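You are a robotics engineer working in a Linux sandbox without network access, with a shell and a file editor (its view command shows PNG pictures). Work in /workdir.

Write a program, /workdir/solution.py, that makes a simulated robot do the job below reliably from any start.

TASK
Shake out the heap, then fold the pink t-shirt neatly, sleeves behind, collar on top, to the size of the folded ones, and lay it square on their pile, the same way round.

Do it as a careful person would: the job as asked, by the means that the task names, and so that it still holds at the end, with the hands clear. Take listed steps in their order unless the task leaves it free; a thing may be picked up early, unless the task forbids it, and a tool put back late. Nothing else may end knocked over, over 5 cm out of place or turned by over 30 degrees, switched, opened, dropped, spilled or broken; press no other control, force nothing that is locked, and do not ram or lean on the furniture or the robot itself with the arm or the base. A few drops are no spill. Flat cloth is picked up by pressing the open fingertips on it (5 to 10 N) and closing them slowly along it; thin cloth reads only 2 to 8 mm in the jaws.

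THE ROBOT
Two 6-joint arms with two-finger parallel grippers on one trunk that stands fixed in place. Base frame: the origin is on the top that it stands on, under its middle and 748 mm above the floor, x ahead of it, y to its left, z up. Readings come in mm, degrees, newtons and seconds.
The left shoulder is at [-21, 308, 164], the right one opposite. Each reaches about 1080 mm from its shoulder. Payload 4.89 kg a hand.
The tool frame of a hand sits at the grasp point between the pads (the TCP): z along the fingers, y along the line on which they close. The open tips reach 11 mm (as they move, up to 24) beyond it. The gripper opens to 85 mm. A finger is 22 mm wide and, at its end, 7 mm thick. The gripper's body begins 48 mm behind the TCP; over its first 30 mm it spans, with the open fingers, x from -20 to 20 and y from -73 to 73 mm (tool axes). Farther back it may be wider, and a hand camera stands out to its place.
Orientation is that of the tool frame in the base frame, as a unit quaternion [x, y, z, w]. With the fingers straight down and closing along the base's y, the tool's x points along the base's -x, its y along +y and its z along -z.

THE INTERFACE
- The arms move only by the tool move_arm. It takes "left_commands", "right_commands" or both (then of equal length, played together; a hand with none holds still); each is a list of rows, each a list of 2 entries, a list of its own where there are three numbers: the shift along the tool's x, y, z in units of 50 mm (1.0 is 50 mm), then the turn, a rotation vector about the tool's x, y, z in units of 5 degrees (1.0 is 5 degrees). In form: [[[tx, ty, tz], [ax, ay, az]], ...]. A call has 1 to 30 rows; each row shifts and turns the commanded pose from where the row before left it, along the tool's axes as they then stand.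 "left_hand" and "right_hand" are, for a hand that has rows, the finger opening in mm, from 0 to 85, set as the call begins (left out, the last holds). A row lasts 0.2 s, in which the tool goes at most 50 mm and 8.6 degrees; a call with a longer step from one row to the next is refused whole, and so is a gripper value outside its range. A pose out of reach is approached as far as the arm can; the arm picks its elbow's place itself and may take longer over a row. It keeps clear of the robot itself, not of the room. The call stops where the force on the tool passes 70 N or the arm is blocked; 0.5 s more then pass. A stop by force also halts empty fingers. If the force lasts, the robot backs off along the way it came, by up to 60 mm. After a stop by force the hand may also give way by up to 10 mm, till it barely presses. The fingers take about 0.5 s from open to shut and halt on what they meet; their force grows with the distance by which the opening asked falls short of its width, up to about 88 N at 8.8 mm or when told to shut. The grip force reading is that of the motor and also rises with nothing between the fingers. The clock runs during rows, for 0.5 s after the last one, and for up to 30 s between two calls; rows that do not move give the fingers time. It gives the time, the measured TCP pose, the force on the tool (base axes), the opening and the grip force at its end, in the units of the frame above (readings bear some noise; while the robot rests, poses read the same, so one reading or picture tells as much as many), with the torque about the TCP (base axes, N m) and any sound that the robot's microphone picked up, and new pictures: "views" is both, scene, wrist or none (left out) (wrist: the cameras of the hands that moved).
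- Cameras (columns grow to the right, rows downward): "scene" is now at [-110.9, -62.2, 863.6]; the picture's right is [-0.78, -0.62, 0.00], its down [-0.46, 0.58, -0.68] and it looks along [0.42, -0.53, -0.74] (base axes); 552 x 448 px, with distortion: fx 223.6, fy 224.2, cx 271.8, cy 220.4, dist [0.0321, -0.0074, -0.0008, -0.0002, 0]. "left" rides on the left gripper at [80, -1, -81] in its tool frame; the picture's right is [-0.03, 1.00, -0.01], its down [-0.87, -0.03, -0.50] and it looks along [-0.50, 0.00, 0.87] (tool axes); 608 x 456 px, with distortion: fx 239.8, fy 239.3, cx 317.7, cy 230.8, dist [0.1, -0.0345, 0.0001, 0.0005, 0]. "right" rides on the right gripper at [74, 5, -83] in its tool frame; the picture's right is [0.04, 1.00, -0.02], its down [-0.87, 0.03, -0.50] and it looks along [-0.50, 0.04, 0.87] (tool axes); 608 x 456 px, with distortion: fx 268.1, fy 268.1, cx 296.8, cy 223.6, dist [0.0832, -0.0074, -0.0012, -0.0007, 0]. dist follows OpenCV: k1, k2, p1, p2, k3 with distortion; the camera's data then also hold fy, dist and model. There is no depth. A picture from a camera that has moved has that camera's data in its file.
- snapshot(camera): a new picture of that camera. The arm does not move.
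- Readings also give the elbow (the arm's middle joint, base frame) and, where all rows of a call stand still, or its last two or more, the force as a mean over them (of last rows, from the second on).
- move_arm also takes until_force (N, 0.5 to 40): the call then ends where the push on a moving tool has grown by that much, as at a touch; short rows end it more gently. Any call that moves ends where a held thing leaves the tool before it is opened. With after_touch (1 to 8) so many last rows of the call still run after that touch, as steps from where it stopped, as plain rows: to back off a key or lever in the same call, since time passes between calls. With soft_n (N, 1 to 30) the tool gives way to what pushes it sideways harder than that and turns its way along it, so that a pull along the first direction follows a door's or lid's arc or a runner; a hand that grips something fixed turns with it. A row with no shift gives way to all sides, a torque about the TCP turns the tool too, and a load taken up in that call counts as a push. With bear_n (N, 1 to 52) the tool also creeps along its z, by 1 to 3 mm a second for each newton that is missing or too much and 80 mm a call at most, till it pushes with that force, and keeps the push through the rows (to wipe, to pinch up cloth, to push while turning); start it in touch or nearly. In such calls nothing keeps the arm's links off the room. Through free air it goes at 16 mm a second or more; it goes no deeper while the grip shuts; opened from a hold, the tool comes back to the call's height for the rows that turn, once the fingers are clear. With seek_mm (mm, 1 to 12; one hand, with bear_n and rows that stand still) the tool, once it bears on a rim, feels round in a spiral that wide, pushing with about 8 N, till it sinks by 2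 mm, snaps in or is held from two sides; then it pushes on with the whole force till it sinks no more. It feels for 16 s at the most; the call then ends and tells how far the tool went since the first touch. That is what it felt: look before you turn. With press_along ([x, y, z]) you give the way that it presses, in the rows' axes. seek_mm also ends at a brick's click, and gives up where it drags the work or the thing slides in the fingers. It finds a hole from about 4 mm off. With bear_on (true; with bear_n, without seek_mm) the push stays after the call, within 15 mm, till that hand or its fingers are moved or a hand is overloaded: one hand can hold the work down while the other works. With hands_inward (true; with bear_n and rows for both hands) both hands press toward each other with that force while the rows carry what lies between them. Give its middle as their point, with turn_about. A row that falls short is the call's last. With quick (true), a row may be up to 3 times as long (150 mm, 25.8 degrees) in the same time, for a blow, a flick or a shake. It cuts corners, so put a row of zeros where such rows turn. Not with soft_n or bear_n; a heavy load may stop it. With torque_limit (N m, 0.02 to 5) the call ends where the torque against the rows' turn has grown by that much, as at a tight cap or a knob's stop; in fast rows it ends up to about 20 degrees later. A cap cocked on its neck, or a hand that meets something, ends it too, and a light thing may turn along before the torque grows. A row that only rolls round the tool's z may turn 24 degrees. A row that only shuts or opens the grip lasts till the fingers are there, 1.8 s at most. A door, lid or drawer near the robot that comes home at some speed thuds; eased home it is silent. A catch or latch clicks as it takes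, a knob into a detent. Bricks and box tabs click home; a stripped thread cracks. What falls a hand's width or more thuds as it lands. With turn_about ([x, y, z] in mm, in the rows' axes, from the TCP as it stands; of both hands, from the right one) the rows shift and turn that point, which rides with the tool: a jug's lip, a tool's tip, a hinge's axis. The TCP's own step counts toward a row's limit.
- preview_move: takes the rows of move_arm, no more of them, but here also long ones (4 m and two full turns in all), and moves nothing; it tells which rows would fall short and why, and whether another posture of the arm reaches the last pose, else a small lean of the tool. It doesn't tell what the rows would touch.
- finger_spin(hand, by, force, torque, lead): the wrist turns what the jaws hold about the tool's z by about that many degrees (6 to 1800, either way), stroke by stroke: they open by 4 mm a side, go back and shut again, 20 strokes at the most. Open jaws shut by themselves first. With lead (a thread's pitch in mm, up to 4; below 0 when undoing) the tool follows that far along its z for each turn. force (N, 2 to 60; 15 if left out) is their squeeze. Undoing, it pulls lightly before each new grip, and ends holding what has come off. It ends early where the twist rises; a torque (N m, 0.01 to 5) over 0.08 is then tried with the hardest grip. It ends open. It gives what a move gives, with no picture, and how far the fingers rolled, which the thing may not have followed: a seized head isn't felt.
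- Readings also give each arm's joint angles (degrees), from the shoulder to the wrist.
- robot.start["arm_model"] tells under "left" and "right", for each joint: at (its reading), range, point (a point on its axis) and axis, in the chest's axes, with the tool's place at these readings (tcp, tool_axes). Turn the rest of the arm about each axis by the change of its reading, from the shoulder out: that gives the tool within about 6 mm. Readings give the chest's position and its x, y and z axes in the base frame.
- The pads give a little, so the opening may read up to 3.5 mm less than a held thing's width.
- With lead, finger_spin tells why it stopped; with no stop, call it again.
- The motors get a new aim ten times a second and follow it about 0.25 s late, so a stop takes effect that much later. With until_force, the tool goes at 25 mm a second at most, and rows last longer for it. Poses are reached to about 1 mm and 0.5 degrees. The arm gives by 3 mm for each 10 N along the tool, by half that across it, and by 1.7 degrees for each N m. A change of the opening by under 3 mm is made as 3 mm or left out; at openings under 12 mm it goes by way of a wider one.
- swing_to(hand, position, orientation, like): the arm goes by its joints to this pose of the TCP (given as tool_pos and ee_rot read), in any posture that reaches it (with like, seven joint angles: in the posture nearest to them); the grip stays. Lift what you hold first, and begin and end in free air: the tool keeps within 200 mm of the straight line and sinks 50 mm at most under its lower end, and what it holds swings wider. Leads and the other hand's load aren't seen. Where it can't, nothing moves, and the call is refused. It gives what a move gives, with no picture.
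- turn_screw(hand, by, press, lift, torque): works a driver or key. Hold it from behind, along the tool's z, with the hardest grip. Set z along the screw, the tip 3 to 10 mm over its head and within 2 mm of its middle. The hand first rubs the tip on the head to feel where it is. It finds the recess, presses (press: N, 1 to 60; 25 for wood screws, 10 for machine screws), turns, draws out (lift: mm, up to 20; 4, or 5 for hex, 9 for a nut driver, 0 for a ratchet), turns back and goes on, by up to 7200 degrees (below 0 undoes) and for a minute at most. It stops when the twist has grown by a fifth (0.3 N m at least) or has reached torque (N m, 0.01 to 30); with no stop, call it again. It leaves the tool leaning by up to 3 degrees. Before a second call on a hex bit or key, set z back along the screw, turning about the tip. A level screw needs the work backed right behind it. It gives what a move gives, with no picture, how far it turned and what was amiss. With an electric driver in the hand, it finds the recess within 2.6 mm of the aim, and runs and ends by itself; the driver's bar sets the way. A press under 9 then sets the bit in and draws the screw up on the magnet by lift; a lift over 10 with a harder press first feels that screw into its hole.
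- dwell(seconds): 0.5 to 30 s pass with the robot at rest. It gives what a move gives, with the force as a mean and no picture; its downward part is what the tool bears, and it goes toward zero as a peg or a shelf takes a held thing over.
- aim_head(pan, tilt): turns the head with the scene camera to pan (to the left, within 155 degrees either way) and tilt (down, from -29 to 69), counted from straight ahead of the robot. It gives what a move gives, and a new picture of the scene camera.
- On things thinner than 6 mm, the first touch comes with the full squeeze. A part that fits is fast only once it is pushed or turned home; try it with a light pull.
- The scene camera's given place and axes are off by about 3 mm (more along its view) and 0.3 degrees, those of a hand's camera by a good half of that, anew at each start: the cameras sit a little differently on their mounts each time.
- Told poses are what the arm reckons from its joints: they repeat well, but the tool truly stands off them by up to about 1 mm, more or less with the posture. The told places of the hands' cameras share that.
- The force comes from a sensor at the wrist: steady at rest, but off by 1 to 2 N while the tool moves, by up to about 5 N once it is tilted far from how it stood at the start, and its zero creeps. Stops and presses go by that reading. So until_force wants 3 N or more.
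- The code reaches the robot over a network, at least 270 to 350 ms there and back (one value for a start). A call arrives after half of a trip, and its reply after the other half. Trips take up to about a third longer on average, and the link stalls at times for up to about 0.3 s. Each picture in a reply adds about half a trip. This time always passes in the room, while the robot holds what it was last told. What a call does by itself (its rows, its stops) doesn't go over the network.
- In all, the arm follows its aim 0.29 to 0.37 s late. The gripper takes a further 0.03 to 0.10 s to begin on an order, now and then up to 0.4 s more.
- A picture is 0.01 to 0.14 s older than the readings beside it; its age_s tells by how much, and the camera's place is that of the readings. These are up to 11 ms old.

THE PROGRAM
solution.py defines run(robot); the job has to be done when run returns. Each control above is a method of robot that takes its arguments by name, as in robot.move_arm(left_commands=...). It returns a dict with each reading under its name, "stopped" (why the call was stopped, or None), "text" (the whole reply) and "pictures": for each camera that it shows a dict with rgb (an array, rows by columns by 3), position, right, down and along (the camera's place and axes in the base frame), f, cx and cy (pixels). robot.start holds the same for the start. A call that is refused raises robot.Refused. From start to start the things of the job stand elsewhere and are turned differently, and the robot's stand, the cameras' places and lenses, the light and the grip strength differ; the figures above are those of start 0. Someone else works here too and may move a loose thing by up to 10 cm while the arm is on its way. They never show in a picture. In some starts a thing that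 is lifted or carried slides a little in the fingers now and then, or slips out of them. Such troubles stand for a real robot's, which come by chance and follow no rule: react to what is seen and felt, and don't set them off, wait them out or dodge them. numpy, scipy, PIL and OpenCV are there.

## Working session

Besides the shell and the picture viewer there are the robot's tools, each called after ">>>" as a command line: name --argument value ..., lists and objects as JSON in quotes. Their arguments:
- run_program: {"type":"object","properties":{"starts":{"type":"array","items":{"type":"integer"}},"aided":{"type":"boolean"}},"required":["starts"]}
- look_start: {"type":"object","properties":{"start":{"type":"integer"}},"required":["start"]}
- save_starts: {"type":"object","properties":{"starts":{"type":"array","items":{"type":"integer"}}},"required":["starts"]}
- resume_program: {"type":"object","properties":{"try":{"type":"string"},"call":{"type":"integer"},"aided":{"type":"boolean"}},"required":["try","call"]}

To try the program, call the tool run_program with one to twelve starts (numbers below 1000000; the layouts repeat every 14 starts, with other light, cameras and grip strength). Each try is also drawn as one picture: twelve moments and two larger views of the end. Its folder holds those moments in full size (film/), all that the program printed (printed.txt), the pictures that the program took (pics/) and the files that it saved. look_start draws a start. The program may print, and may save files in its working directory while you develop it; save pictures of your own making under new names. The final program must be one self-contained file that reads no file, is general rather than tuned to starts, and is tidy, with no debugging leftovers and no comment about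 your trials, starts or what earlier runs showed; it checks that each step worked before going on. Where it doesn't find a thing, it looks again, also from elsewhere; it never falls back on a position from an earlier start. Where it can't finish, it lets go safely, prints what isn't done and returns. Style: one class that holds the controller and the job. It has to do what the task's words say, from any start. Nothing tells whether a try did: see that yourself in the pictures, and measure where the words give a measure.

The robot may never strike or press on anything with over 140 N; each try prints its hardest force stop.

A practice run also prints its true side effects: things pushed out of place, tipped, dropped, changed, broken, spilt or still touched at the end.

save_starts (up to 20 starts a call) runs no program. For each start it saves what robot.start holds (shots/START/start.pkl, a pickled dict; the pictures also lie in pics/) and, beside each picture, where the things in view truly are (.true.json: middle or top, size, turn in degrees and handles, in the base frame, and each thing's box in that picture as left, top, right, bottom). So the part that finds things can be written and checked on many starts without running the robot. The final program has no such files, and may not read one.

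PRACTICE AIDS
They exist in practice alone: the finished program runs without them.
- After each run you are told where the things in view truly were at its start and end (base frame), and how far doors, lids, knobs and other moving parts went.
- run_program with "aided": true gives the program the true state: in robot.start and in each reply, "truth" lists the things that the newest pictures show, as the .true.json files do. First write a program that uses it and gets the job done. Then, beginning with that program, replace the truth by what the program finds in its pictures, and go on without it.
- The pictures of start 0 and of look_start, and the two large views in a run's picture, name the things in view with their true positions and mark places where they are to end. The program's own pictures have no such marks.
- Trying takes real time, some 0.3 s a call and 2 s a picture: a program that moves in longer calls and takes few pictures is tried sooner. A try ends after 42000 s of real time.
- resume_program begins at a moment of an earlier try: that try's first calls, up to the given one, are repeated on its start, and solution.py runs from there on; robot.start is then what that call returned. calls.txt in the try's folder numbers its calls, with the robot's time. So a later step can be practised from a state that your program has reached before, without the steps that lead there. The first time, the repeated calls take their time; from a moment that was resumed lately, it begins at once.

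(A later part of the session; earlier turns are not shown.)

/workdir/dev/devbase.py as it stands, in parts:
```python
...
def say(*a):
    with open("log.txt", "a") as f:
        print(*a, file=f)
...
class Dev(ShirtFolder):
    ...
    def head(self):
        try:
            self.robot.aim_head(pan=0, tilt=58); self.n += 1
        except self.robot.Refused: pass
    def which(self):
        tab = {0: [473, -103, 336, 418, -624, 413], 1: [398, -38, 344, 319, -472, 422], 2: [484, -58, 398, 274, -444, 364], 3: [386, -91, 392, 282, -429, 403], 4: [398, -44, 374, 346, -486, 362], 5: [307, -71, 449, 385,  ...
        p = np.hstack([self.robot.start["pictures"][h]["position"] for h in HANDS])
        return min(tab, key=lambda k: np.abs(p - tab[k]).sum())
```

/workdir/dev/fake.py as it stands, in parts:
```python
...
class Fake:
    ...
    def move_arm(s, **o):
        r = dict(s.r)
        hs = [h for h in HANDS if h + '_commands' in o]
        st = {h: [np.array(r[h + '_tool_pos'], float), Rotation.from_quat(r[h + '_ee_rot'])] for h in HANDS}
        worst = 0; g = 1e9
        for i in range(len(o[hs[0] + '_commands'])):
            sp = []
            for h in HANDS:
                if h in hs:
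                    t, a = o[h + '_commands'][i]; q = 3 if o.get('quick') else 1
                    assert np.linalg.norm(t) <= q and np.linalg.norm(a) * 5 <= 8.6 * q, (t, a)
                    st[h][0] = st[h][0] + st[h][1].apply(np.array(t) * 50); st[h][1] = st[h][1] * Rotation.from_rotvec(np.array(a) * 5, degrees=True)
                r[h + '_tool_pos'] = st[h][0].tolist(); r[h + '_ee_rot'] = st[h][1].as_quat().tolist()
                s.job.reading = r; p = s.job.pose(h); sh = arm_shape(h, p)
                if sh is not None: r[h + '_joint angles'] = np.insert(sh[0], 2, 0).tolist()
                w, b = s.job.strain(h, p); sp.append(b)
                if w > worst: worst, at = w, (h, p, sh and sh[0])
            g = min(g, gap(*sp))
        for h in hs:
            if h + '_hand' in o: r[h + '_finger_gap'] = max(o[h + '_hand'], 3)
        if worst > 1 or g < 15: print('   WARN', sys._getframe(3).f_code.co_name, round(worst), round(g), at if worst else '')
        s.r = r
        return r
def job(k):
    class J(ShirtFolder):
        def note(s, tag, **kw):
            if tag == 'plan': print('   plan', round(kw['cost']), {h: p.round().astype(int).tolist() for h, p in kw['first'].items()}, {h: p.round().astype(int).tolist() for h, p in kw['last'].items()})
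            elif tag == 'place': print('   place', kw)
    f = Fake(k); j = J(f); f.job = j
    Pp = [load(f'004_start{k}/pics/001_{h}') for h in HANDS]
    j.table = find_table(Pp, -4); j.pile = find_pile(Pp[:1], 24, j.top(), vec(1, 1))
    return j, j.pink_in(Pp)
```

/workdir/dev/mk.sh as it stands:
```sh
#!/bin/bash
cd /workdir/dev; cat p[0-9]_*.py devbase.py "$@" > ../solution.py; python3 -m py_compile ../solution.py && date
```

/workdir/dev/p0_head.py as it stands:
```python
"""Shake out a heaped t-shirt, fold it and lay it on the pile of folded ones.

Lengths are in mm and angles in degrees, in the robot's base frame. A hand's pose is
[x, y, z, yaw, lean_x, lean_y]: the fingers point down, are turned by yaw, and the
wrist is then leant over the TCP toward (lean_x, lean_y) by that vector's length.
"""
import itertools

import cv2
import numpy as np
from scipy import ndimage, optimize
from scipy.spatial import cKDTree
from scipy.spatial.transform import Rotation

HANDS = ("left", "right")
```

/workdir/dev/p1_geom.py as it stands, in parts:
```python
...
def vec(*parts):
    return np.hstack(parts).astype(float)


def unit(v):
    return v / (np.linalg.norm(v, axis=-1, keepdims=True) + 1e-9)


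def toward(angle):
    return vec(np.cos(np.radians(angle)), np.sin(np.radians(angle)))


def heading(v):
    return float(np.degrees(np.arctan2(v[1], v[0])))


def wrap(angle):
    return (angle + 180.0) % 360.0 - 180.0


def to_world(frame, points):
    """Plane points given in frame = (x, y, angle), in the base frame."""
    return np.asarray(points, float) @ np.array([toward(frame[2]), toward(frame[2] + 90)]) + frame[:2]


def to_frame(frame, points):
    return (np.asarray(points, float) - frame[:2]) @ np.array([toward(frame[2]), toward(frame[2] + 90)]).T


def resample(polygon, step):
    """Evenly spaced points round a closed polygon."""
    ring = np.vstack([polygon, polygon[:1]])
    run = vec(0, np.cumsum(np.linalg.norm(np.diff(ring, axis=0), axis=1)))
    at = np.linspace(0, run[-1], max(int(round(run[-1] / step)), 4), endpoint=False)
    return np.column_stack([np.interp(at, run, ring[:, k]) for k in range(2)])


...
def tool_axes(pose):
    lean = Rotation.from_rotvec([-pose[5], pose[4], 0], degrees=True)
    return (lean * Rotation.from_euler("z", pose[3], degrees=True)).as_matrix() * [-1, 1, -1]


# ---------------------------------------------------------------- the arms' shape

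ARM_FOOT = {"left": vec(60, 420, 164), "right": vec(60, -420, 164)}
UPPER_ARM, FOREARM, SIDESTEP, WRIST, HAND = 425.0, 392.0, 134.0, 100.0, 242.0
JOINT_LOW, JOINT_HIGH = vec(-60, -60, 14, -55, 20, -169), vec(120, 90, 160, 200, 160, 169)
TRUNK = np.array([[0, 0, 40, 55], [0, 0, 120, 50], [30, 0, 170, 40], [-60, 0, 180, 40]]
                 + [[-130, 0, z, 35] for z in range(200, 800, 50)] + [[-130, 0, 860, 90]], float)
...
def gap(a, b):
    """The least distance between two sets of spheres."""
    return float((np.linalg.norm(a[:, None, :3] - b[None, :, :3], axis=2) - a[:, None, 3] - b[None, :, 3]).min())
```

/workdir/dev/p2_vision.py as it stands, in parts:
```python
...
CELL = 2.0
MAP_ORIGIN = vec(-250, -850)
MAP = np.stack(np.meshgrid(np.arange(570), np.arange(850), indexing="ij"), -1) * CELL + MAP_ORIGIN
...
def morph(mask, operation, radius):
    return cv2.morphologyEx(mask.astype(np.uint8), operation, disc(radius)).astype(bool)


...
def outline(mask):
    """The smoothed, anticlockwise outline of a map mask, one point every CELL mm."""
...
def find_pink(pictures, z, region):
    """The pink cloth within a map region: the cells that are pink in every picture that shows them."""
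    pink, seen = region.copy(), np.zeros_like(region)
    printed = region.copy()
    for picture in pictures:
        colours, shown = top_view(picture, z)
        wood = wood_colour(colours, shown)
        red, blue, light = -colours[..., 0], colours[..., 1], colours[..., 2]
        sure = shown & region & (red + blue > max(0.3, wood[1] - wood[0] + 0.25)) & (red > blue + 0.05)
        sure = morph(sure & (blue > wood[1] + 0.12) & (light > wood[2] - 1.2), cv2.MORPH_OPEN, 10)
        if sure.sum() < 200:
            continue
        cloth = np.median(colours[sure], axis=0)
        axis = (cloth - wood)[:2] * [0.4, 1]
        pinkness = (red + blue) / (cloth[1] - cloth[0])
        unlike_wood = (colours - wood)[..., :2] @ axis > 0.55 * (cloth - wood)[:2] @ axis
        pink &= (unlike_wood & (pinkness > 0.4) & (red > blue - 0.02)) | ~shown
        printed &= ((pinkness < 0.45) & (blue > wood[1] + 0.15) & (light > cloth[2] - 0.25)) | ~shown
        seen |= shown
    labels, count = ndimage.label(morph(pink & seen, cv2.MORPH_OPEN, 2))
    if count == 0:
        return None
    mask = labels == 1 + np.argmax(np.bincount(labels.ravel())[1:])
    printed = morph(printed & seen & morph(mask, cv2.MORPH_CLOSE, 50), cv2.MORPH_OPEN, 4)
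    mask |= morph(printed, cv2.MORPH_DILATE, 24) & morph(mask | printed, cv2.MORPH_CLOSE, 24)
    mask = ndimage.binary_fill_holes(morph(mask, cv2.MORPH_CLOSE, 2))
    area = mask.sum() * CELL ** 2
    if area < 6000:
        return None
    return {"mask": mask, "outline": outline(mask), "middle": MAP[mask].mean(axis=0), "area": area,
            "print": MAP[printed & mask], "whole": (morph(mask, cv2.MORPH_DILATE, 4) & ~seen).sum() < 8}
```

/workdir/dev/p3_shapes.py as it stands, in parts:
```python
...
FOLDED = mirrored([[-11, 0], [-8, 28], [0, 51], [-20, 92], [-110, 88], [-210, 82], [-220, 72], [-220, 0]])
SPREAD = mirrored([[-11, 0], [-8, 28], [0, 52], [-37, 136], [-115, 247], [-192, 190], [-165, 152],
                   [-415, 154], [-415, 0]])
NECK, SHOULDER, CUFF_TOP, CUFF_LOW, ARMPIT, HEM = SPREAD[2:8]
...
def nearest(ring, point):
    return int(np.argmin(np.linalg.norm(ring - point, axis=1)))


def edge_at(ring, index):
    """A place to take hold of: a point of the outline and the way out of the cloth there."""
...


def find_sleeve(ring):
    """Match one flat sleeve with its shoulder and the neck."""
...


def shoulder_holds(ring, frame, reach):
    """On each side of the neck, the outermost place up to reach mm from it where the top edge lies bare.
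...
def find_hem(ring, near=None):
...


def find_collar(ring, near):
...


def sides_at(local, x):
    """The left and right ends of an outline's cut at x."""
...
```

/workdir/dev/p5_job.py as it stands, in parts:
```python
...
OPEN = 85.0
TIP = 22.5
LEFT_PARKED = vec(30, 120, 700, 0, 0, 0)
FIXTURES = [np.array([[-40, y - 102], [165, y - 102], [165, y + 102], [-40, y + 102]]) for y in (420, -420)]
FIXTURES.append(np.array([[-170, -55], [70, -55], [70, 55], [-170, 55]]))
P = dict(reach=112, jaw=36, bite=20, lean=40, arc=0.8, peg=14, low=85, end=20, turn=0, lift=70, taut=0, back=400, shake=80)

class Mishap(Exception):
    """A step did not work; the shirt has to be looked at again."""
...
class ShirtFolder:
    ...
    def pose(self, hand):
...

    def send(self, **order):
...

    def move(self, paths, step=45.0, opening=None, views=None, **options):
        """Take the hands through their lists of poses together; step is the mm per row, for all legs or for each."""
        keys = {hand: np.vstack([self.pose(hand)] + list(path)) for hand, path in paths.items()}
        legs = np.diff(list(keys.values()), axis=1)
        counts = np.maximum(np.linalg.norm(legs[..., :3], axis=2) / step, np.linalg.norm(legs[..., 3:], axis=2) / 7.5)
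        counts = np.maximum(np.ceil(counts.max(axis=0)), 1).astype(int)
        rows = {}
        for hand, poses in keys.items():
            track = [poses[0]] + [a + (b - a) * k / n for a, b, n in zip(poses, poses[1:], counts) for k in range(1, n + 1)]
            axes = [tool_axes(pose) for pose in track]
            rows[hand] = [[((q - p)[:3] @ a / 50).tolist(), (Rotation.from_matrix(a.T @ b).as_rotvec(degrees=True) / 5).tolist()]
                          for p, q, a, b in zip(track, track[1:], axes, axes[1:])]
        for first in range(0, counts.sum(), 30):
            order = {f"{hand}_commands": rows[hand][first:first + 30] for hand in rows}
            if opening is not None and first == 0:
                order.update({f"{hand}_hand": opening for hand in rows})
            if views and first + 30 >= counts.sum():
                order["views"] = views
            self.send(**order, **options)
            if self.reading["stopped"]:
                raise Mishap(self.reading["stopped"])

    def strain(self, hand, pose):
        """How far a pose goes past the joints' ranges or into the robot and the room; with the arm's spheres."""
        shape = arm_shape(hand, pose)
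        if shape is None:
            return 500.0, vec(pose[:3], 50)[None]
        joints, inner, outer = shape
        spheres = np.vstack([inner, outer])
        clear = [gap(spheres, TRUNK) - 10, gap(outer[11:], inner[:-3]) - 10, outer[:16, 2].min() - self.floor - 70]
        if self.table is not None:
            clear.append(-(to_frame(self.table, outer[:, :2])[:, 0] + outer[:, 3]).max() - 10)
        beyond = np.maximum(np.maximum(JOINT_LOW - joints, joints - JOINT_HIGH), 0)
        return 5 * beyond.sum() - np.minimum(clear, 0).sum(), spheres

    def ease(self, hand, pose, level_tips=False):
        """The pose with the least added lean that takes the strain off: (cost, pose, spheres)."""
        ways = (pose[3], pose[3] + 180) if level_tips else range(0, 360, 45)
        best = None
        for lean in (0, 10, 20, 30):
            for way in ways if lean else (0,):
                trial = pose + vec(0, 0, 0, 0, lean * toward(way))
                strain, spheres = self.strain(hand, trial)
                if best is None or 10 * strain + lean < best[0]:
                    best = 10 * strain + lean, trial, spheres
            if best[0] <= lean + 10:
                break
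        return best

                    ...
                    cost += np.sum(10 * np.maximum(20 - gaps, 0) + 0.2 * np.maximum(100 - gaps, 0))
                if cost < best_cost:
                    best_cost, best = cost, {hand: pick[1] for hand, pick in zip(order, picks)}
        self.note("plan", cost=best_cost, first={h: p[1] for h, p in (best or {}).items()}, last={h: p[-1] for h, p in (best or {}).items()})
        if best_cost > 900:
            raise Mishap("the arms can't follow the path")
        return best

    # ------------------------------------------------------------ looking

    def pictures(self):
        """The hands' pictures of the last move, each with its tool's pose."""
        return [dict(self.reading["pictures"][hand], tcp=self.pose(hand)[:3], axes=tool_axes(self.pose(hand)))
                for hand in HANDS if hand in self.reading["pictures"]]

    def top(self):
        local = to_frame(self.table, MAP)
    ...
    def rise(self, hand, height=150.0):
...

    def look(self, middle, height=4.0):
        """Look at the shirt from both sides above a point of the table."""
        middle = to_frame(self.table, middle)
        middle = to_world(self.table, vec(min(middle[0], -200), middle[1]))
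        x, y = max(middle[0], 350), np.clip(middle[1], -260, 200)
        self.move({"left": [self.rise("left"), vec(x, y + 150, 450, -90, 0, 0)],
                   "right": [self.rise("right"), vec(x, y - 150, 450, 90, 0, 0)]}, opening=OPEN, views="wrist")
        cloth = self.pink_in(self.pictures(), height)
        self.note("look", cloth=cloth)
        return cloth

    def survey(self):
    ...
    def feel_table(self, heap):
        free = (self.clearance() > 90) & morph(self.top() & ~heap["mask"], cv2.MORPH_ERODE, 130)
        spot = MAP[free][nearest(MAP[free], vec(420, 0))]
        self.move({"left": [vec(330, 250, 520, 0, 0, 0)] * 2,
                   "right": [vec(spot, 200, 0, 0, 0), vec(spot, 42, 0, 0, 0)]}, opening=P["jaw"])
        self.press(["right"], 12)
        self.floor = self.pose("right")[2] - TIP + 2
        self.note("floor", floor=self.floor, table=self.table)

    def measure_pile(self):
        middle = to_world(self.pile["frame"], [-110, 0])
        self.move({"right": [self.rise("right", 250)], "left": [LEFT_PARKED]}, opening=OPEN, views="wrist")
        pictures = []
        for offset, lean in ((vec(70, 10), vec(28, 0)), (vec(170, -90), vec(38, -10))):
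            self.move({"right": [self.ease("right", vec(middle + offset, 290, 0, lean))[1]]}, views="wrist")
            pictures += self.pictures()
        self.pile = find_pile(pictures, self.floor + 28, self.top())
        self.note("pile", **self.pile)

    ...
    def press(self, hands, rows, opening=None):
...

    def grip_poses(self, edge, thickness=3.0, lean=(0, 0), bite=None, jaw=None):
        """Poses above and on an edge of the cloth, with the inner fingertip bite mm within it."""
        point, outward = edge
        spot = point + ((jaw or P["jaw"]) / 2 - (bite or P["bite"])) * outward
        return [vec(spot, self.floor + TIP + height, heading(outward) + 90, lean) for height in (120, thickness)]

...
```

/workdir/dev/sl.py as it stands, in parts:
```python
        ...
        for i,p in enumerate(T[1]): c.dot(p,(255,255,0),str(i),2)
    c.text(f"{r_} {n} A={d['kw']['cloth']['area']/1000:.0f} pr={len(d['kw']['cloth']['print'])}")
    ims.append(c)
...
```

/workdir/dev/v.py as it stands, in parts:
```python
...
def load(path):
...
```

View /workdir/tmp/a.png

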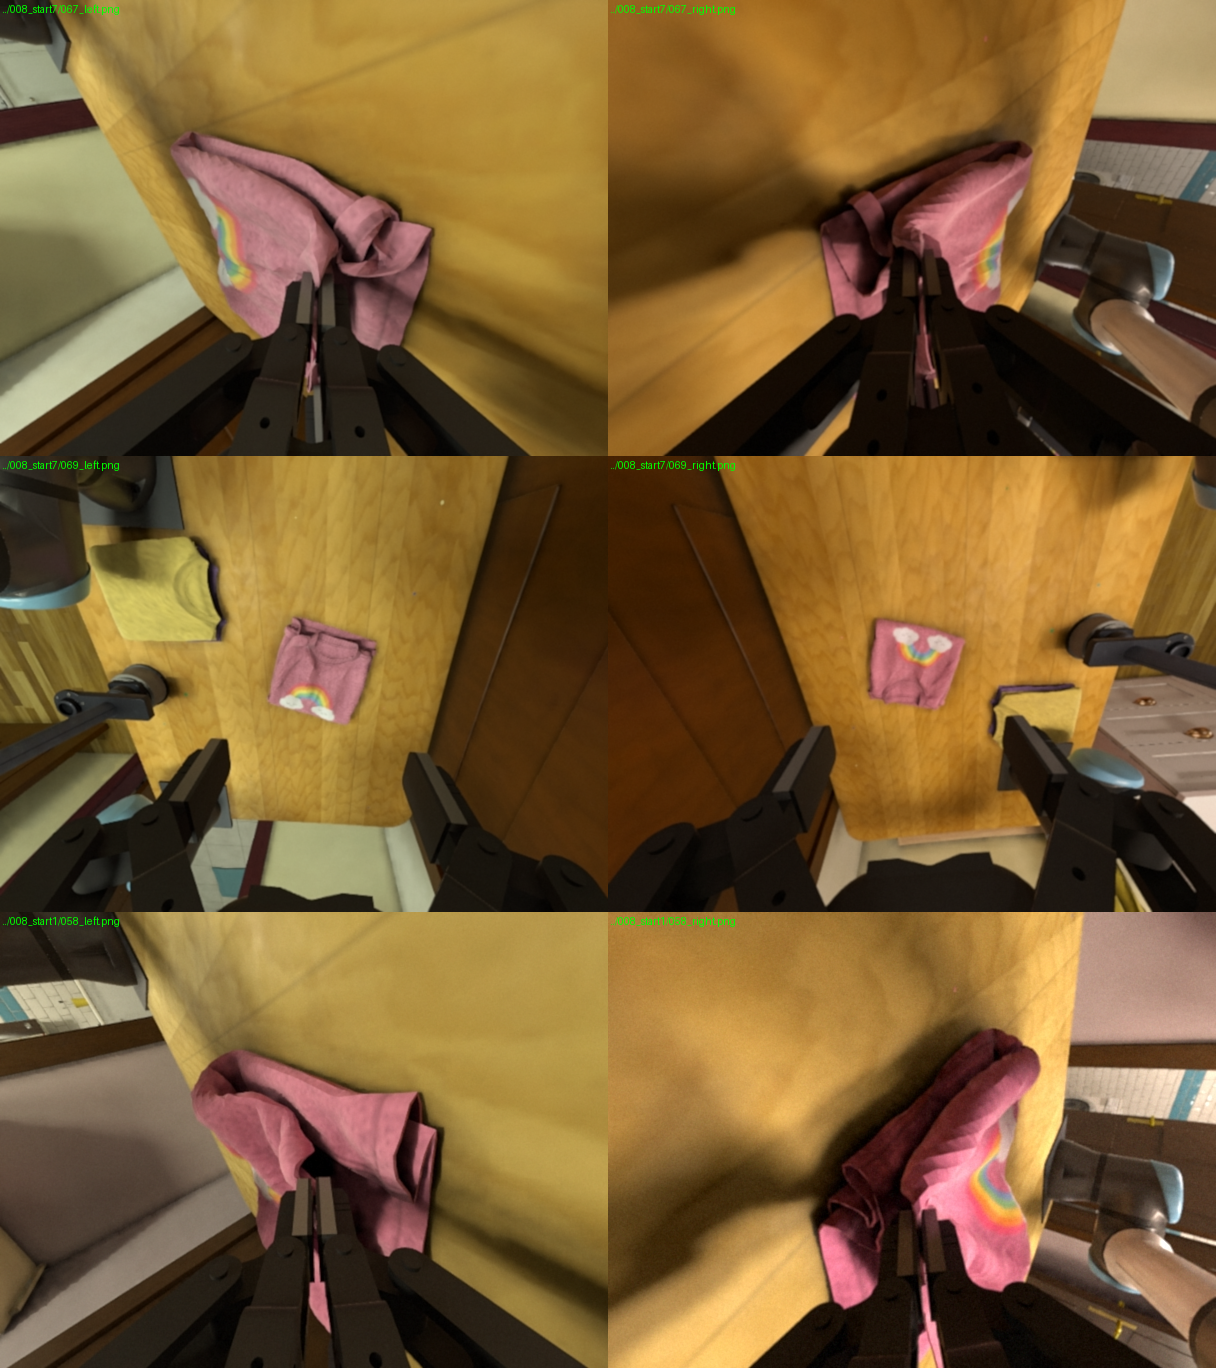

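```bash
cd /workdir/dev && cp p5_job.py old_p5.txt && python3 - <<'E'
s=open('p1_geom.py').read()
s=s.replace("vec(-60, -60, 14, -55, 20, -169), vec(120, 90, 160, 200, 160, 169)","vec(-60, -60, 16, -55, 20, -169), vec(120, 90, 156, 200, 160, 169)")
s+='''

def crowding(distance):
    """The cost of a distance between the two arms."""
    return 10 * np.maximum(32 - distance, 0) + 0.2 * np.maximum(80 - distance, 0)
'''
open('p1_geom.py','w').write(s)

s=open('p2_vision.py').read()
s=s.replace("    printed = region.copy()\n","")
s=s.replace("        printed &= ((pinkness < 0.45) & (blue > wood[1] + 0.15) & (light > cloth[2] - 0.25)) | ~shown\n","")
a=s.index("    mask = labels == 1 + np.argmax")
s=s[:a]+'''    plain = morph(labels == 1 + np.argmax(np.bincount(labels.ravel())[1:]), cv2.MORPH_CLOSE, 2)
    mask = ndimage.binary_fill_holes(plain)
    area = mask.sum() * CELL ** 2
    if area < 6000:
        return None
    return {"mask": mask, "outline": outline(mask), "middle": MAP[mask].mean(axis=0), "area": area,
            "print": morph(mask & ~plain, cv2.MORPH_OPEN, 6).sum() * CELL ** 2,
            "whole": (morph(mask, cv2.MORPH_DILATE, 4) & ~seen).sum() < 8}
'''
open('p2_vision.py','w').write(s)

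s=open('p3_shapes.py').read()
s+='''

def straighten(ring, frame, stations):
    """The frame turned and shifted onto the middle line between an outline's sides, and the width between them."""
    cuts = np.array([sides_at(to_frame(frame, ring), x) for x in stations])
    slope, offset = np.polyfit(stations, np.nan_to_num(cuts.mean(axis=1)), 1)
    return vec(to_world(frame, [0, offset]), frame[2] + np.degrees(np.arctan(slope))), np.median(cuts[:, 0] - cuts[:, 1])


def measure_packet(ring, angle):
    """A folded shirt whose open end points about that way: the frame at its closed end, its length and its width."""
    hull = resample(cv2.convexHull(ring.astype(np.float32))[:, 0].astype(float), CELL)
    frame, width = straighten(hull, vec(hull.mean(axis=0), angle), np.arange(-70, 61, 10))
    local = to_frame(frame, hull)
    closed = np.median(local[(np.abs(local[:, 1]) < 50) & (local[:, 0] < 0), 0])
    return vec(to_world(frame, [closed, 0]), frame[2]), local[:, 0].max() - closed, width
'''
open('p3_shapes.py','w').write(s)

s=open('p5_job.py').read()
a=s.index("    def move("); b=s.index("    def strain(")
s=s[:a]+'''    def move(self, paths, step=45.0, opening=None, views=None, **options):
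        """Take the hands through their lists of poses together, step mm a row; a pose out of reach is passed by."""
        keys = np.array([np.vstack([self.pose(hand)] + list(path)) for hand, path in paths.items()])
        legs = np.diff(keys, axis=1)
        counts = np.maximum(np.linalg.norm(legs[..., :3], axis=2) / step, np.linalg.norm(legs[..., 3:], axis=2) / 7.5)
        ends = np.cumsum(np.maximum(np.ceil(counts.max(axis=0)), 1)).astype(int)
        tracks = interpolate.interp1d(vec(0, ends), keys, axis=1)(np.arange(ends[-1] + 1))
        for first in range(0, ends[-1], 30):
            last = min(first + 30, ends[-1])
            order = {f"{hand}_commands": rows_along(track[first:last + 1]) for hand, track in zip(paths, tracks)}
            if opening is not None and first == 0:
                order.update({f"{hand}_hand": opening for hand in paths})
            if views and last == ends[-1]:
                order["views"] = views
            self.send(**order, **options)
            if self.reading["stopped"]:
                raise Mishap(self.reading["stopped"])
            off = np.linalg.norm(tracks - [[self.pose(hand)] for hand in paths], axis=2).max(axis=0)
            if off[last] > 10 and "bear_n" not in options:
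                passed = np.searchsorted(ends, first + np.argmin(off[first:last + 1]), "right") + 1
                if passed >= len(ends):
                    raise Mishap("an arm could not reach")
                return self.move({hand: path[passed:] for hand, path in paths.items()}, np.min(step), None, views, **options)

'''+s[b:]
s=s.replace("clear = [gap(spheres, TRUNK) - 10, gap(outer[11:], inner[:-3]) - 10,","clear = [gap(spheres, TRUNK) - 15, gap(outer[11:], inner[:-3]) - 25,")
a=s.index("    def ease("); b=s.index("    # ------------------------------------------------------------ looking")
s=s[:a]+'''    def trouble(self, paths):
        """The worst strain and crowding on the straight ways through the hands' poses."""
        count = len(next(iter(paths.values())))
        keys = np.array([paths.get(hand, [self.pose(hand)] * count) for hand in HANDS])
        run = vec(0, np.cumsum(np.linalg.norm(np.diff(keys, axis=1) * [1, 1, 1, 2, 4, 4], axis=2).max(axis=0) + 1))
        worst = 0.0
        for poses in interpolate.interp1d(run, keys.swapaxes(0, 1), axis=0)(np.arange(run[-1], 20, -45)):
            (left, a), (right, b) = (self.strain(hand, pose) for hand, pose in zip(HANDS, poses))
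            worst = max(worst, 10 * (left + right) + crowding(gap(a, b)))
        return worst

    def travel(self, goals, **options):
        """Take empty hands up and over to their goals, by the first way that keeps the arms clear."""
        starts = np.array([self.rise(hand) for hand in goals])
        ends = np.array(list(goals.values()))
        turning, leading = vec(0, 0, 0, 1, 1, 1), np.eye(len(goals))[:, :1]
        best_cost, best = np.inf, None
        for share in (0.5, turning, 1 - turning, leading, 1 - leading):
            way = {hand: [a, via, b] for hand, a, via, b in zip(goals, starts, starts + share * (ends - starts), ends)}
            cost = self.trouble(way)
            if cost < best_cost:
                best_cost, best = cost, way
            if cost < 10:
                break
        self.move(best, **options)

    def leanings(self, hand, pose, level):
        """The pose with each of the added leans, their costs and the arm's spheres; level keeps both tips level."""
        leans = to_world(vec(0, 0, pose[3]), LEANS[np.abs(LEANS[:, 1]) < 1] if level else LEANS)
        poses = pose + np.pad(leans, ((0, 0), (4, 0)))
        strains, spheres = zip(*(self.strain(hand, trial) for trial in poses))
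        return poses, leans, 10 * np.array(strains) + np.sum(leans ** 2, axis=1) / (12 if level else 30), np.array(spheres)

    def ease(self, hand, pose):
        poses, _, costs, _ = self.leanings(hand, pose, False)
        return poses[np.argmin(costs)]

    def plan(self, paths, hands=HANDS):
        """Share paths out among the hands, each turned the way round and leant as the arms do best.

        A path begins with the poses above and on the place that is pinched.
        """
        def choices(hand, path):
            turned = (np.array(path) + vec(0, 0, 0, 180 * half_turns, 0, 0) for half_turns in range(-3, 4))
            return [[self.leanings(hand, pose, k < 2) for k, pose in enumerate(poses)] for poses in turned
                    if all(abs(pose[3] - heading(pose[:3] - ARM_FOOT[hand])) < 150 for pose in poses)]

        best_cost, best = np.inf, None
        for order in itertools.permutations(hands, len(paths)):
            for picks in itertools.product(*(choices(hand, path) for hand, path in zip(order, paths))):
                cost, chosen = cheapest_leans(picks)
                if cost < best_cost:
                    cost += self.trouble(dict(zip(order, chosen)))
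                if cost < best_cost:
                    best_cost, best = cost, dict(zip(order, chosen))
        self.note("plan", cost=best_cost, first={h: p[1] for h, p in (best or {}).items()}, last={h: p[-3] for h, p in (best or {}).items()})
        if best_cost > 1500:
            raise Mishap("the arms can't follow the path")
        return best

'''+s[b:]
s=s.replace("return 500.0, vec(pose[:3], 50)[None]","return 500.0, np.tile(vec(pose[:3], 50), (40, 1))")
s=s.replace("""        self.move({"left": [self.rise("left"), vec(x, y + 150, 450, -90, 0, 0)],
                   "right": [self.rise("right"), vec(x, y - 150, 450, 90, 0, 0)]}, opening=OPEN, views="wrist")""",
"""        self.travel({"left": self.ease("left", vec(x, y + 150, 450, -90, 0, 0)),
                     "right": self.ease("right", vec(x, y - 150, 450, 90, 0, 0))}, opening=OPEN, views="wrist")""")
s=s.replace("""        self.move({"right": [self.rise("right", 250)], "left": [LEFT_PARKED]}, opening=OPEN, views="wrist")""","""        self.travel({"right": self.rise("right", 250), "left": LEFT_PARKED}, opening=OPEN)""")
s=s.replace("""self.move({"right": [self.ease("right", vec(middle + offset, 290, 0, lean))[1]]}, views="wrist")""","""self.travel({"right": self.ease("right", vec(middle + offset, 290, 0, lean))}, views="wrist")""")
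a=s.index("    def grip_poses(")
s=s[:a]+'''    def grip_poses(self, point, outward, bite, thickness=3.0):
        """Poses above and on an edge of the cloth, with the inner fingertip bite mm within it."""
        spot = point + (JAW / 2 - bite) * toward(outward)
        return [vec(spot, self.floor + TIP + height, outward + 90, 0, 0) for height in (120, thickness)]

    def parting(self, pose, way):
        """The poses that draw opened fingers off the cloth."""
        return [pose + vec(25 * way, 15, 0, -0.2 * pose[4:]), pose + vec(35 * way, 100, 0, -pose[4:])]

    def pinch(self, paths):
        """Go to the first two poses of each path and pinch the cloth there."""
        self.travel({hand: path[0] for hand, path in paths.items()}, views="wrist")
        self.move({hand: [path[1] + vec(0, 0, 14, 0, 0, 0), path[1]] for hand, path in paths.items()},
                  step=vec(40, 7), opening=JAW)
        self.press(paths, 3)
        self.press(paths, 1, opening=0)
        if min(self.reading[f"{hand}_finger_gap"] for hand in paths) < 0.5:
            raise Mishap("a pinch caught no cloth")

    def let_go(self, paths):
        self.move({hand: [self.pose(hand)] * 2 + path[-2:] for hand, path in paths.items()}, step=25.0, opening=P["release"])

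    def draw_out(self, cloth):
        """Pull the heap along the table by the corner that sticks out of it farthest."""
        ring = cloth["outline"]
        spokes = ring - cloth["middle"]
        point, outward = edge_at(ring, np.argmax(np.linalg.norm(spokes, axis=1) + 0.3 * spokes @ toward(30)))
        above, on = self.grip_poses(point, heading(outward), 36)
        pull = to_world(self.table, vec(-230, to_frame(self.table, point)[1] + 520)) - on[:2]
        path = [above, on] + [on + vec(share * pull, rise, 0, 0, 0) for share, rise in ((0.3, 70), (0.88, 70), (1, 14))]
        self.travel({"left": vec(350, 470, 450, -90, 0, 0)})
        paths = self.plan([path + self.parting(path[-1], unit(pull))], ["right"])
        self.pinch(paths)
        self.move({"right": paths["right"][2:-2]}, step=35.0)
        self.let_go(paths)
        return on[:2] + pull - 230 * unit(pull)

    def choose_place(self):
        """The frame in which to spread the shirt, with the most room for it and for the hands that fold it."""
        clearance = self.clearance()
        body = np.vstack([resample(SPREAD, 30) * [1, 0.95], [HEM - [70, 0], HEM * [1, -1] - [70, 0]]])
        grips = np.array([p * [1, s] for p in (vec(-135, 210), HEM, vec(-60, 168)) for s in (1, -1)])
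        origins = np.stack(np.meshgrid(np.arange(250, 600, 10), np.arange(-480, -100, 10)), -1).reshape(-1, 1, 2)
        best_score, best = -np.inf, None
        for skew in range(-24, 25, 4):
            angle = self.table[2] - 90 + skew
            points = origins + to_world(vec(0, 0, angle), np.vstack([grips, body]))
            free = ndimage.map_coordinates(clearance, np.moveaxis((points - MAP_ORIGIN) / CELL, -1, 0), order=0)
            local, n = to_frame(self.table, points), len(grips)
            feet = np.hstack([np.linalg.norm(points[:, :n] - foot[:2], axis=2) for foot in ARM_FOOT.values()])
            room = np.hstack([free[:, :n] - 55, free[:, n:] - 30, -local[:, :n, 0] - 80, local[..., 1] - 100,
                              (feet - 280) / 2, (900 - feet) / 2])
            score = -np.exp(-room / 15).sum(axis=1) - 0.01 * abs(skew)
            k = np.argmax(score)
            if score[k] > best_score:
                best_score, best, least = score[k], vec(origins[k, 0], angle), room[k].min()
        self.note("place", frame=best, room=least)
        return best

    def shake_out(self, holds, flip):
        """Lift the shirt by two places on its top edge, shake it, and lay it down; with flip, on its other face."""
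        place = self.choose_place()
        ahead, paths = toward(place[2]), []
        mirror = vec(1, -1 if flip else 1)
        lopsided = (holds[0][2] + holds[1][2])[1] * mirror[1]
        for point, facing, spot in holds:
            above, on = self.grip_poses(point, facing, P["peg"])
            x, y = spot * mirror - [P["peg"] / 2, 0]
            y += np.sign(y) * P["taut"]
            yaw = on[3] + wrap(place[2] - facing + 180 * flip) + np.sign(y) * P["sweep"]

            def at(back, off, height, lean=0):
                return vec(to_world(place, [x - back, y - off * lopsided]), self.floor + height, yaw, lean * ahead)

            path = [above, on, on + vec(-60 * toward(facing), 250, 0, 0, 0), at(210, 0.5, 540 + x), at(P["back"], 0.6, 450 + x),
                    at(P["back"] - 90, 0.9, 375 + x), at(130, 1, P["low"], P["end"]), at(0, 0, 36, P["end"])]
            paths.append(path + self.parting(path[-1], ahead))
        paths = self.plan(paths)
        self.pinch(paths)
        self.move({hand: path[2:4] for hand, path in paths.items()})
        self.move({hand: ([path[3] - vec(0, 0, P["shake"], 0, 0, 0)] * 2 + [path[3]] * 2) * 2 for hand, path in paths.items()},
                  step=140.0, quick=True)
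        self.move({hand: path[4:-2] for hand, path in paths.items()}, step=35.0, views="wrist")
        self.let_go(paths)
        return to_world(place, [-200, 0])

    def fold(self, grips, line, inward, extra, thickness, height, lean):
        """Carry places on the cloth's edge, each with its bite, over a line given by a point on it and the way across."""
        paths = []
        for point, bite in grips:
            above, on = self.grip_poses(point, heading(-inward), bite, thickness)
            arm = (line - point) @ inward - bite
            travel = 2 * arm + extra + TIP * np.sin(np.radians(lean))
            path = [above, on] + [on + vec(share * travel * inward, rise, 0, tilt * lean * inward) for share, rise, tilt in (
                (0.17, 0.6 * P["arc"] * arm, 0.2), (0.45, P["arc"] * arm, 0.5), (0.8, max(0.6 * P["arc"] * arm, height), 0.85), (1, height, 1))]
            paths.append(path + self.parting(path[-1], inward))
        paths = self.plan(paths)
        self.pinch(paths)
        self.move({hand: path[2:-2] for hand, path in paths.items()}, step=30.0, views="wrist")
        self.let_go(paths)

    def stack(self, packet, length, by_fold, flip):
        """Lift the folded shirt by the middle of one end and drape it on the pile."""
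        pile, pile_length = self.pile["frame"], -FOLDED[:, 0].min() * self.pile["size"][0]
        bite = P["carry"]
        outward = packet[2] + 180 * by_fold
        above, on = self.grip_poses(to_world(packet, [0 if by_fold else length - 14, 0]), outward, bite, 8)
        hang = length - bite - 14 * (not by_fold)
        way = pile[2] + 180 * by_fold
        tail = to_world(pile, [-pile_length / 2, 0]) - length / 2 * toward(way)
        yaw = on[3] + wrap(way - outward + 180 * flip)
        top = self.pile["z"] + 10 + TIP

        def at(along, height, lean=0):
            return vec(tail + along * toward(way), top + height, yaw, lean * toward(way))

        path = [above, on, on + vec(-0.3 * hang * toward(outward), 0.6 * hang, 0, 0, 0),
                on + vec(-0.7 * hang * toward(outward), hang + 110, 0, 0, 0), at(-P["over"] - 20, hang + 60), at(-P["over"], hang + 5),
                at(0.3 * hang, 0.8 * hang, 0.3 * P["tilt"]), at(0.72 * hang, 0.42 * hang, 0.8 * P["tilt"]),
                at(hang + TIP * np.sin(np.radians(P["tilt"])), 12, P["tilt"])]
        paths = self.plan([path + self.parting(path[-1], toward(way))], ["right"])
        self.pinch(paths)
        self.move({"right": paths["right"][2:5]}, step=35.0, views="both")
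        self.move({"right": paths["right"][5:-2]}, step=20.0, views="both")
        self.let_go(paths)
'''
s=s.replace("TIP = 22.5\n","TIP = 22.5\nJAW = 36.0\nLEANS = np.array([vec(0, 0)] + [lean * toward(way) for lean in (11, 22, 33) for way in range(0, 360, 45)])\n")
s=s.replace('opening=P["jaw"]','opening=JAW')
a=s.index("P = dict("); b=s.index("\n",a)
s=s[:a]+"P = dict(reach=125, bite=16, cuff=32, lean=45, arc=0.8, peg=15, low=70, end=0, taut=2, back=440, shake=80, sweep=0, release=30, carry=24, over=10, tilt=0, hemgrip=18, half='A', by_fold=True, hlean=50, hbite=16)"+s[b:]
open('p5_job.py','w').write(s)

s=open('p1_geom.py').read()
s=s.replace('''

# ---------------------------------------------------------------- the arms' shape''','''

def rows_along(track):
    """The rows of move_arm that lead from each pose of a track to the next."""
    axes = [tool_axes(pose) for pose in track]
    return [[((q - p)[:3] @ a / 50).tolist(), (Rotation.from_matrix(a.T @ b).as_rotvec(degrees=True) / 5).tolist()]
            for p, q, a, b in zip(track, track[1:], axes, axes[1:])]


# ---------------------------------------------------------------- the arms' shape''')
s=s.replace('''    """The least distance between two sets of spheres."""
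    return float((np.linalg.norm(a[:, None, :3] - b[None, :, :3], axis=2) - a[:, None, 3] - b[None, :, 3]).min())''',
'''    """The least distance between two sets of spheres, or between stacks of such sets."""
    a, b = a[..., :, None, :], b[..., None, :, :]
    return (np.linalg.norm(a[..., :3] - b[..., :3], axis=-1) - a[..., 3] - b[..., 3]).min(axis=(-2, -1))''')
s+='''

def cheapest_leans(options):
    """Choose a lean for every pose of one or two arms' paths: (cost, paths).

    options[arm][k] holds the poses to choose from, their added leans, their costs and the arm's spheres.
    """
    total, before, steps = None, None, []
    for stage in zip(*options):
        picks = np.array(list(itertools.product(*(range(len(arm[0])) for arm in stage)))).T
        leans, costs, spheres = ([arm[part][pick] for arm, pick in zip(stage, picks)] for part in (1, 2, 3))
        cost = sum(costs) + (crowding(gap(*spheres)) if len(stage) == 2 else 0)
        ways = np.zeros((len(cost), 1)) if total is None else total + 0.4 * sum(map(distance.cdist, leans, before))
        total, before = cost + ways.min(axis=1), leans
        steps.append((stage, picks, ways.argmin(axis=1)))
    state, paths = np.argmin(total), [[] for _ in options]
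    for stage, picks, earlier in reversed(steps):
        for path, arm, pick in zip(paths, stage, picks):
            path.insert(0, arm[0][pick[state]])
        state = earlier[state]
    return total.min(), paths
'''
s=s.replace("def crowding(distance):","def crowding(apart):").replace("32 - distance","32 - apart").replace("80 - distance","80 - apart")
open('p1_geom.py','w').write(s)
s=open('p0_head.py').read()
s=s.replace("from scipy import ndimage, optimize","from scipy import interpolate, ndimage, optimize").replace("import cKDTree","import distance")
open('p0_head.py','w').write(s)
s=open('fake.py').read()
s=s.replace("g < 15","g < 28").replace("sys._getframe(3).f_code.co_name","sys._getframe(3).f_code.co_name, sys._getframe(4).f_code.co_name")
s=s.replace("""    Pp = [load(f'004_start{k}/pics/001_{h}') for h in HANDS]
""","""    d = f'/workdir/runs/004_start{k}' if 0 < k < 13 else f'/workdir/runs/008_start{k}'
    Pp = [load(sorted(glob.glob(f'{d}/pics/00[12]_{h}.png'))[0]) for h in HANDS]
""")
open('fake.py','w').write(s)
E
cat > dry.py <<'E'
from fake import *
for k in map(int, sys.argv[1:]):
    print('start', k); t0 = time.time()
    j, heap = job(k)
    j.pink_in = lambda *a: heap
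    j.pictures = lambda: []
    def mp():
        pile = j.pile
        try: j.measure_pile()
        except IndexError: pass
        j.pile = pile
    j.move({"left": [vec(330, 120, 520, 0, 27, 0)], "right": [vec(380, -330, 520, 0, 18, 0)]})
    j.feel_table(heap); j.floor = -4; mp()
    j.look(heap['middle']); m = j.draw_out(heap); j.look(m)
    fr = vec(m + [-110, 100], 150)
    j.look(j.shake_out([(to_world(fr, p), 150, vec(*p)) for p in ((-48, 152), (-18, -92))], True))
    frame = j.choose_place()
    j.look(j.shake_out([(to_world(frame, p), frame[2] + t, vec(*p)) for p, t in (((-56, 163), 30), ((-56, -163), -10))], False))
    for side in (1, -1):
        inward = -side * toward(frame[2] + 90)
        j.fold([(to_world(frame, [-135, 220 * side]), 32), (to_world(frame, [-397, 154 * side]), 16)], to_world(frame, [0, side * 88]), inward, 8, 3, 22, 45)
        j.look(to_world(frame, [-200, 0]))
    j.fold([(to_world(frame, [-5, s * 66]), 16) for s in (1, -1)], to_world(frame, [-215, 0]), -toward(frame[2]), 14, 6, 30, 50)
    j.look(to_world(frame, [-300, 0])); mp()
    j.stack(vec(to_world(frame, [-215, 0]), frame[2] + 180), 215, True, False); mp()
    j.stack(vec(to_world(frame, [-215, 0]), frame[2] + 180), 215, False, False); mp()
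    j.look(to_world(frame, [-300, 0]))
    j.fold([(to_world(frame, [-415, s * 66]), 16) for s in (1, -1)], to_world(frame, [-215, 0]), toward(frame[2]), 14, 6, 30, 50)
    j.look(to_world(frame, [-100, 0])); mp()
    j.stack(vec(to_world(frame, [-215, 0]), frame[2]), 215, True, True); mp()
    print('  time', round(time.time() - t0))
E
python3 dry.py 1 6 2>&1 | cut -c1-200 | uniq | head -60
```

```text
start 1
   plan 0 {'right': [470, -286, 22, -88, 0, 0]} {'right': [469, 235, 36, -88, 0, 0]}
   place {'frame': array([ 330. , -220. , -106.8]), 'room': np.float64(16.463249750709764)}
   plan 128 {'right': [322, -49, 22, 60, 0, 0], 'left': [418, 177, 22, 60, 0, 0]} {'right': [199, -122, 32, -17, 0, 0], 'left': [427, -223, 32, -17, 0, 0]}
   WARN shake_out <module> 0 26 
   place {'frame': array([ 330. , -220. , -106.8]), 'room': np.float64(16.463249750709764)}
   plan 41 {'right': [503, -216, 22, 13, 0, 0], 'left': [189, -122, 22, -27, 0, 0]} {'right': [506, -207, 32, -17, 0, 0], 'left': [190, -112, 32, -17, 0, 0]}
   plan 17 {'right': [566, -150, 22, 73, 0, 0], 'left': [594, 115, 22, -107, 0, 0]} {'right': [352, -86, 44, 73, -43, 13], 'left': [475, 151, 44, -107, -33, 10]}
   plan 0 {'right': [172, -31, 22, 73, 0, 0], 'left': [295, 205, 22, -107, 0, 0]} {'right': [386, -96, 44, 73, 43, -13], 'left': [414, 169, 44, -107, 43, -13]}
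   plan 135 {'right': [394, -236, 24, 163, 11, -3], 'left': [268, -198, 24, -17, -11, 3]} {'right': [515, 165, 54, 163, 11, 37], 'left': [388, 203, 54, -17, 4, 51]}
   plan 6 {'right': [394, -8, 26, 163, 0, 0]} {'right': [12, 221, 68, 91, 0, 0]}
   plan 5 {'right': [448, 173, 26, 163, 0, 0]} {'right': [165, 224, 68, 91, 0, 0]}
   plan 711 {'right': [513, 160, 24, -17, 21, -6], 'left': [387, 198, 24, -17, -11, 3]} {'right': [398, -222, 54, -17, 7, -54], 'left': [272, -184, 54, -17, -5, -16]}
   WARN fold <module> 0 28 
   WARN let_go fold 0 19 
   plan 6 {'right': [390, -20, 26, 163, 0, 0]} {'right': [12, 221, 68, 91, 0, 0]}
  time 10
start 6
   plan 0 {'right': [427, -382, 22, -71, 0, 0]} {'right': [512, 140, 36, -71, 0, 0]}
   place {'frame': array([ 400. , -330. , -105.8]), 'room': np.float64(-5.644684143764678)}
   plan 121 {'right': [328, -141, 22, 60, 0, 0], 'left': [424, 85, 22, 60, 0, 0]} {'right': [267, -235, 32, -16, 0, 0], 'left': [497, -331, 32, -16, 0, 0]}
   place {'frame': array([ 400. , -330. , -105.8]), 'room': np.float64(-5.644684143764678)}
   plan 80 {'right': [573, -323, 22, 14, 0, 0], 'left': [257, -235, 22, -26, 0, 0]} {'right': [576, -314, 32, -16, 0, 0], 'left': [258, -224, 32, -16, 0, 0]}
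   plan 54 {'right': [635, -256, 22, -106, 0, 0], 'left': [658, 10, 22, -106, 0, 0]} {'right': [419, -195, 44, -106, -34, 18], 'left': [539, 43, 44, -106, -34, 18]}
   plan 0 {'right': [238, -144, 22, 74, 0, 0], 'left': [358, 94, 22, -106, 0, 0]} {'right': [454, -205, 44, 74, 43, -12], 'left': [477, 61, 44, -106, 43, -12]}
   plan 587 {'right': [464, -345, 24, -16, 21, -6], 'left': [337, -309, 24, -16, -11, 3]} {'right': [578, 58, 54, -16, 19, 39], 'left': [451, 94, 54, -16, -15, 32]}
   WARN fold <module> 3 26 ('right', array([578.1,  58.5,  54.5, -15.7,  18.9,  38.5]), array([ 37.7,  64.9,  32.2,  57.2, 107.4,  59.8]))
   WARN let_go fold 3 26 ('right', array([578.1,  58.5,  54.5, -15.7,  18.9,  38.5]), array([ 37.7,  64.9,  32.2,  57.2, 107.4,  59.8]))
   plan 557 {'right': [460, -117, 26, 164, 0, 0]} {'right': [108, 40, 68, 89, 16, 15]}
   WARN let_go stack 24 212 ('right', array([ 72.9,  40.6, 168.5,  88.6,   8. ,   7.6]), array([ 68.9,   3. , 111.9, 104.9,  85.3, -20.1]))
   WARN travel measure_pile 24 147 ('right', array([ 72.9,  40.6, 168.5,  88.6,   8. ,   7.6]), array([ 68.9,   3. , 111.9, 104.9,  85.3, -20.1]))
   plan 0 {'right': [511, 65, 26, 164, 0, 0]} {'right': [261, 36, 68, 89, 0, 0]}
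   plan 706 {'right': [577, 53, 24, -16, 21, -6], 'left': [450, 89, 24, -16, -11, 3]} {'right': [468, -331, 54, -16, 15, -32], 'left': [341, -295, 54, -16, -19, -39]}
   WARN fold <module> 0 20 
   WARN let_go fold 0 21 
   plan 557 {'right': [457, -129, 26, 164, 0, 0]} {'right': [108, 40, 68, 89, 16, 15]}
   WARN let_go stack 24 212 ('right', array([ 72.9,  40.6, 168.5,  88.6,   8. ,   7.6]), array([ 68.9,   3. , 111.9, 104.9,  85.3, -20.1]))
   WARN travel measure_pile 24 147 ('right', array([ 72.9,  40.6, 168.5,  88.6,   8. ,   7.6]), array([ 68.9,   3. , 111.9, 104.9,  85.3, -20.1]))
  time 9
```

```bash
cd /workdir/dev && cat > x4.py <<'E'
def run(robot):
    j = Dev(robot)
    k = j.which()
    P.update({0: dict(half="A2", sweep=20),
              1: dict(half="A2", by_fold=False, carry=36, reach=135, sweep=20, lean=30),
              2: dict(half="A1", low=45, lean=60),
              3: dict(half="B1", sweep=-20),
              4: dict(half="A1", by_fold=False, carry=30, end=-20, bite=12),
              5: dict(half="B1", tilt=30, end=-20, sweep=20, hemgrip=10),
              7: dict(half="A2", carry=34, reach=115, sweep=35, hbite=12, hemgrip=26),
              8: dict(half="A1", hbite=30, peg=22, lean=30),
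              9: dict(half="B2", peg=22, sweep=20, reach=135, bite=22, hlean=30),
              12: dict(half="A2", by_fold=False, carry=45, low=45, sweep=20, end=-20, hlean=30),
              13: dict(half="A1", tilt=30, reach=145, low=45, hlean=65),
              15: dict(half="B1", hbite=26, carry=16, reach=135, low=100)}[k])
    say(k, P)
    j.head()
    try:
        heap = j.survey()
        cloth = j.look(heap["middle"])
        cloth = j.look(j.draw_out(cloth))
        misfit, frame = find_sleeve(cloth["outline"])
        for flip in (True, False, False):
            holds = shoulder_holds(cloth["outline"], frame, 118 if flip else P["reach"])
            j.note("shoulders", misfit=misfit, frame=frame, holds=holds)
            cloth = j.look(j.shake_out(holds, flip))
            frame = j.choose_place()
            if cloth["area"] > 132000 and not flip: break
            if np.linalg.norm(cloth["outline"] - frame[:2], axis=1).min() > 45: return
        m, frame = find_hem(cloth["outline"], frame)
        m2, collar = find_collar(cloth["outline"], frame)
        frame, width = straighten(cloth["outline"], vec(collar[:2], frame[2]), np.arange(-380, -239, 10))
        j.note("flat", m=m, m2=m2, frame=frame, collar=collar, width=width, length=-to_frame(frame, cloth["outline"])[:, 0].min())
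        frame = vec(collar[:2], heading(collar[:2] - to_world(frame, [-350, 0])))
        for side in (1, -1):
            ring = cloth["outline"]; local = to_frame(frame, ring)
            cuff = ring[np.argmax(local[:, 1] * side)]
            x = local[(local[:, 1] * side > 90), 0].min() + P["hemgrip"]
            corner = to_world(frame, [x, sides_at(local, x + 10)[(1 - side) // 2]])
            inward = -side * toward(frame[2] + 90)
            j.fold([(cuff, P["cuff"]), (corner, P["bite"])], to_world(frame, [0, side * 88]), inward, 10, 3, 22, P["lean"])
            cloth = j.look(to_world(frame, [-200, 0]))
            m2, collar = find_collar(cloth["outline"], frame)
            frame = vec(collar[:2], frame[2])
            local = to_frame(frame, cloth["outline"])
            j.note("side", m2=m2, collar=collar, cuts=[sides_at(local, x) for x in (-60, -150, -250, -370)])
        ring = cloth["outline"]
        frame, width = straighten(ring, frame, np.arange(-370, -59, 10))
        local = to_frame(frame, ring)
        A = P["half"][0] == "A"
        ys = (66, -66) if P["half"][1] == "2" else (0,)
        grips = [(ring[nearest(ring, to_world(frame, [-5 if A else -415, y]))], P["hbite"]) for y in ys]
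        j.fold(grips, to_world(frame, [-213, 0]), toward(frame[2] + 180 * A), 10 if A else 0, 6, 30, P["hlean"])
        cloth = j.look(to_world(frame, [-300 if A else -100, 0]), 12)
        packet, length, width = measure_packet(cloth["outline"], frame[2] + 180 * A)
        j.note("packet", packet=packet, length=length, width=width)
        j.measure_pile()
        j.stack(packet, length, P["by_fold"], not A)
        pile = j.pile
        middle = to_world(pile["frame"], [-110, 0])
        for offset, lean in ((vec(70, 10), vec(28, 0)), (vec(170, -90), vec(38, -10))):
            j.travel({"right": j.ease("right", vec(middle + offset, 290, 0, lean))}, views="wrist", opening=OPEN)
            j.note("final")
    except Exception:
        say(traceback.format_exc())
E
sed -i "s/pr={len(d\['kw'\]\['cloth'\]\['print'\])}/pr={np.sum(d['kw']['cloth']['print']):.0f}/" sl.py
python3 dry.py 0 2 3 4 5 7 8 9 12 13 2>&1 | cut -c1-150 | uniq | grep -v "plan [0-9] \|plan [0-9][0-9] \|time" | sed 's/{.right.*//; s/{.left.*//; s/np.float64//' | tr '\n' ' ' | sed 's/start/\nstart/g; s/  */ /g' | cut -c1-700; ./mk.sh x4.py
```

```text
start 0 place {'frame': array([ 330., -230., -108.]), 'room': (22.76366068004714)} plan 144 WARN shake_out <module> 0 25 place {'frame': array([ 330., -230., -108.]), 'room': (22.76366068004714)} plan 136 plan 745 WARN fold <module> 0 24 WARN let_go fold 0 21 
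start 2 place {'frame': array([ 350. , -240. , -107.2]), 'room': (-0.8466918977607065)} plan 136 WARN shake_out <module> 0 26 place {'frame': array([ 350. , -240. , -107.2]), 'room': (-0.8466918977607065)} plan 118 WARN shake_out <module> 5 93 ('right', array([656.9, 191.9, 382.5, -17.3, -19.5, -10.2]), array([37.8, 41.7, 35.3, 98.7, 93.7, 54.3])) plan 137 plan 729 WARN fold <module> 0 26 WARN let_go fold 0 18 
start 3 place {'frame': array([ 310. , -280. , -120.8]), 'room': (9.756599702360887)} plan 361 WARN shake_out <module> 0 7 place {'frame': array([ 310. , -280. , -120.8]), 'room': (9.756599702360887)} plan 181 plan 1546 Traceback (most recent call last): File "/workdir/dev/dry.py", line 28, in <module> j.fold([(to_world(frame, [-415, s * 66]), 16) for s in (1, -1)], to_world(frame, [-215, 0]), toward(frame[2]), 14, 6, 30, 50) ~~~~~~^^^^^^^^^^^^^^^^^^^^^^^^^^^^^^^^^^^^^^^^^^^^^^^^^^^^^^^^^^^^^^^^^^^^^^^^^^^^^^^^^^^^^^^^^^^^^^^^^^^^^^^^^^^^^^^^^^^^^^^ File "/workdir/dev/p5_job.py", line 311, in fold paths = self.plan(paths) File "/workdir/dev/p5_job.py", line 138, in plan raise Mishap("the arm
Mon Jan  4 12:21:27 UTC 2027
```

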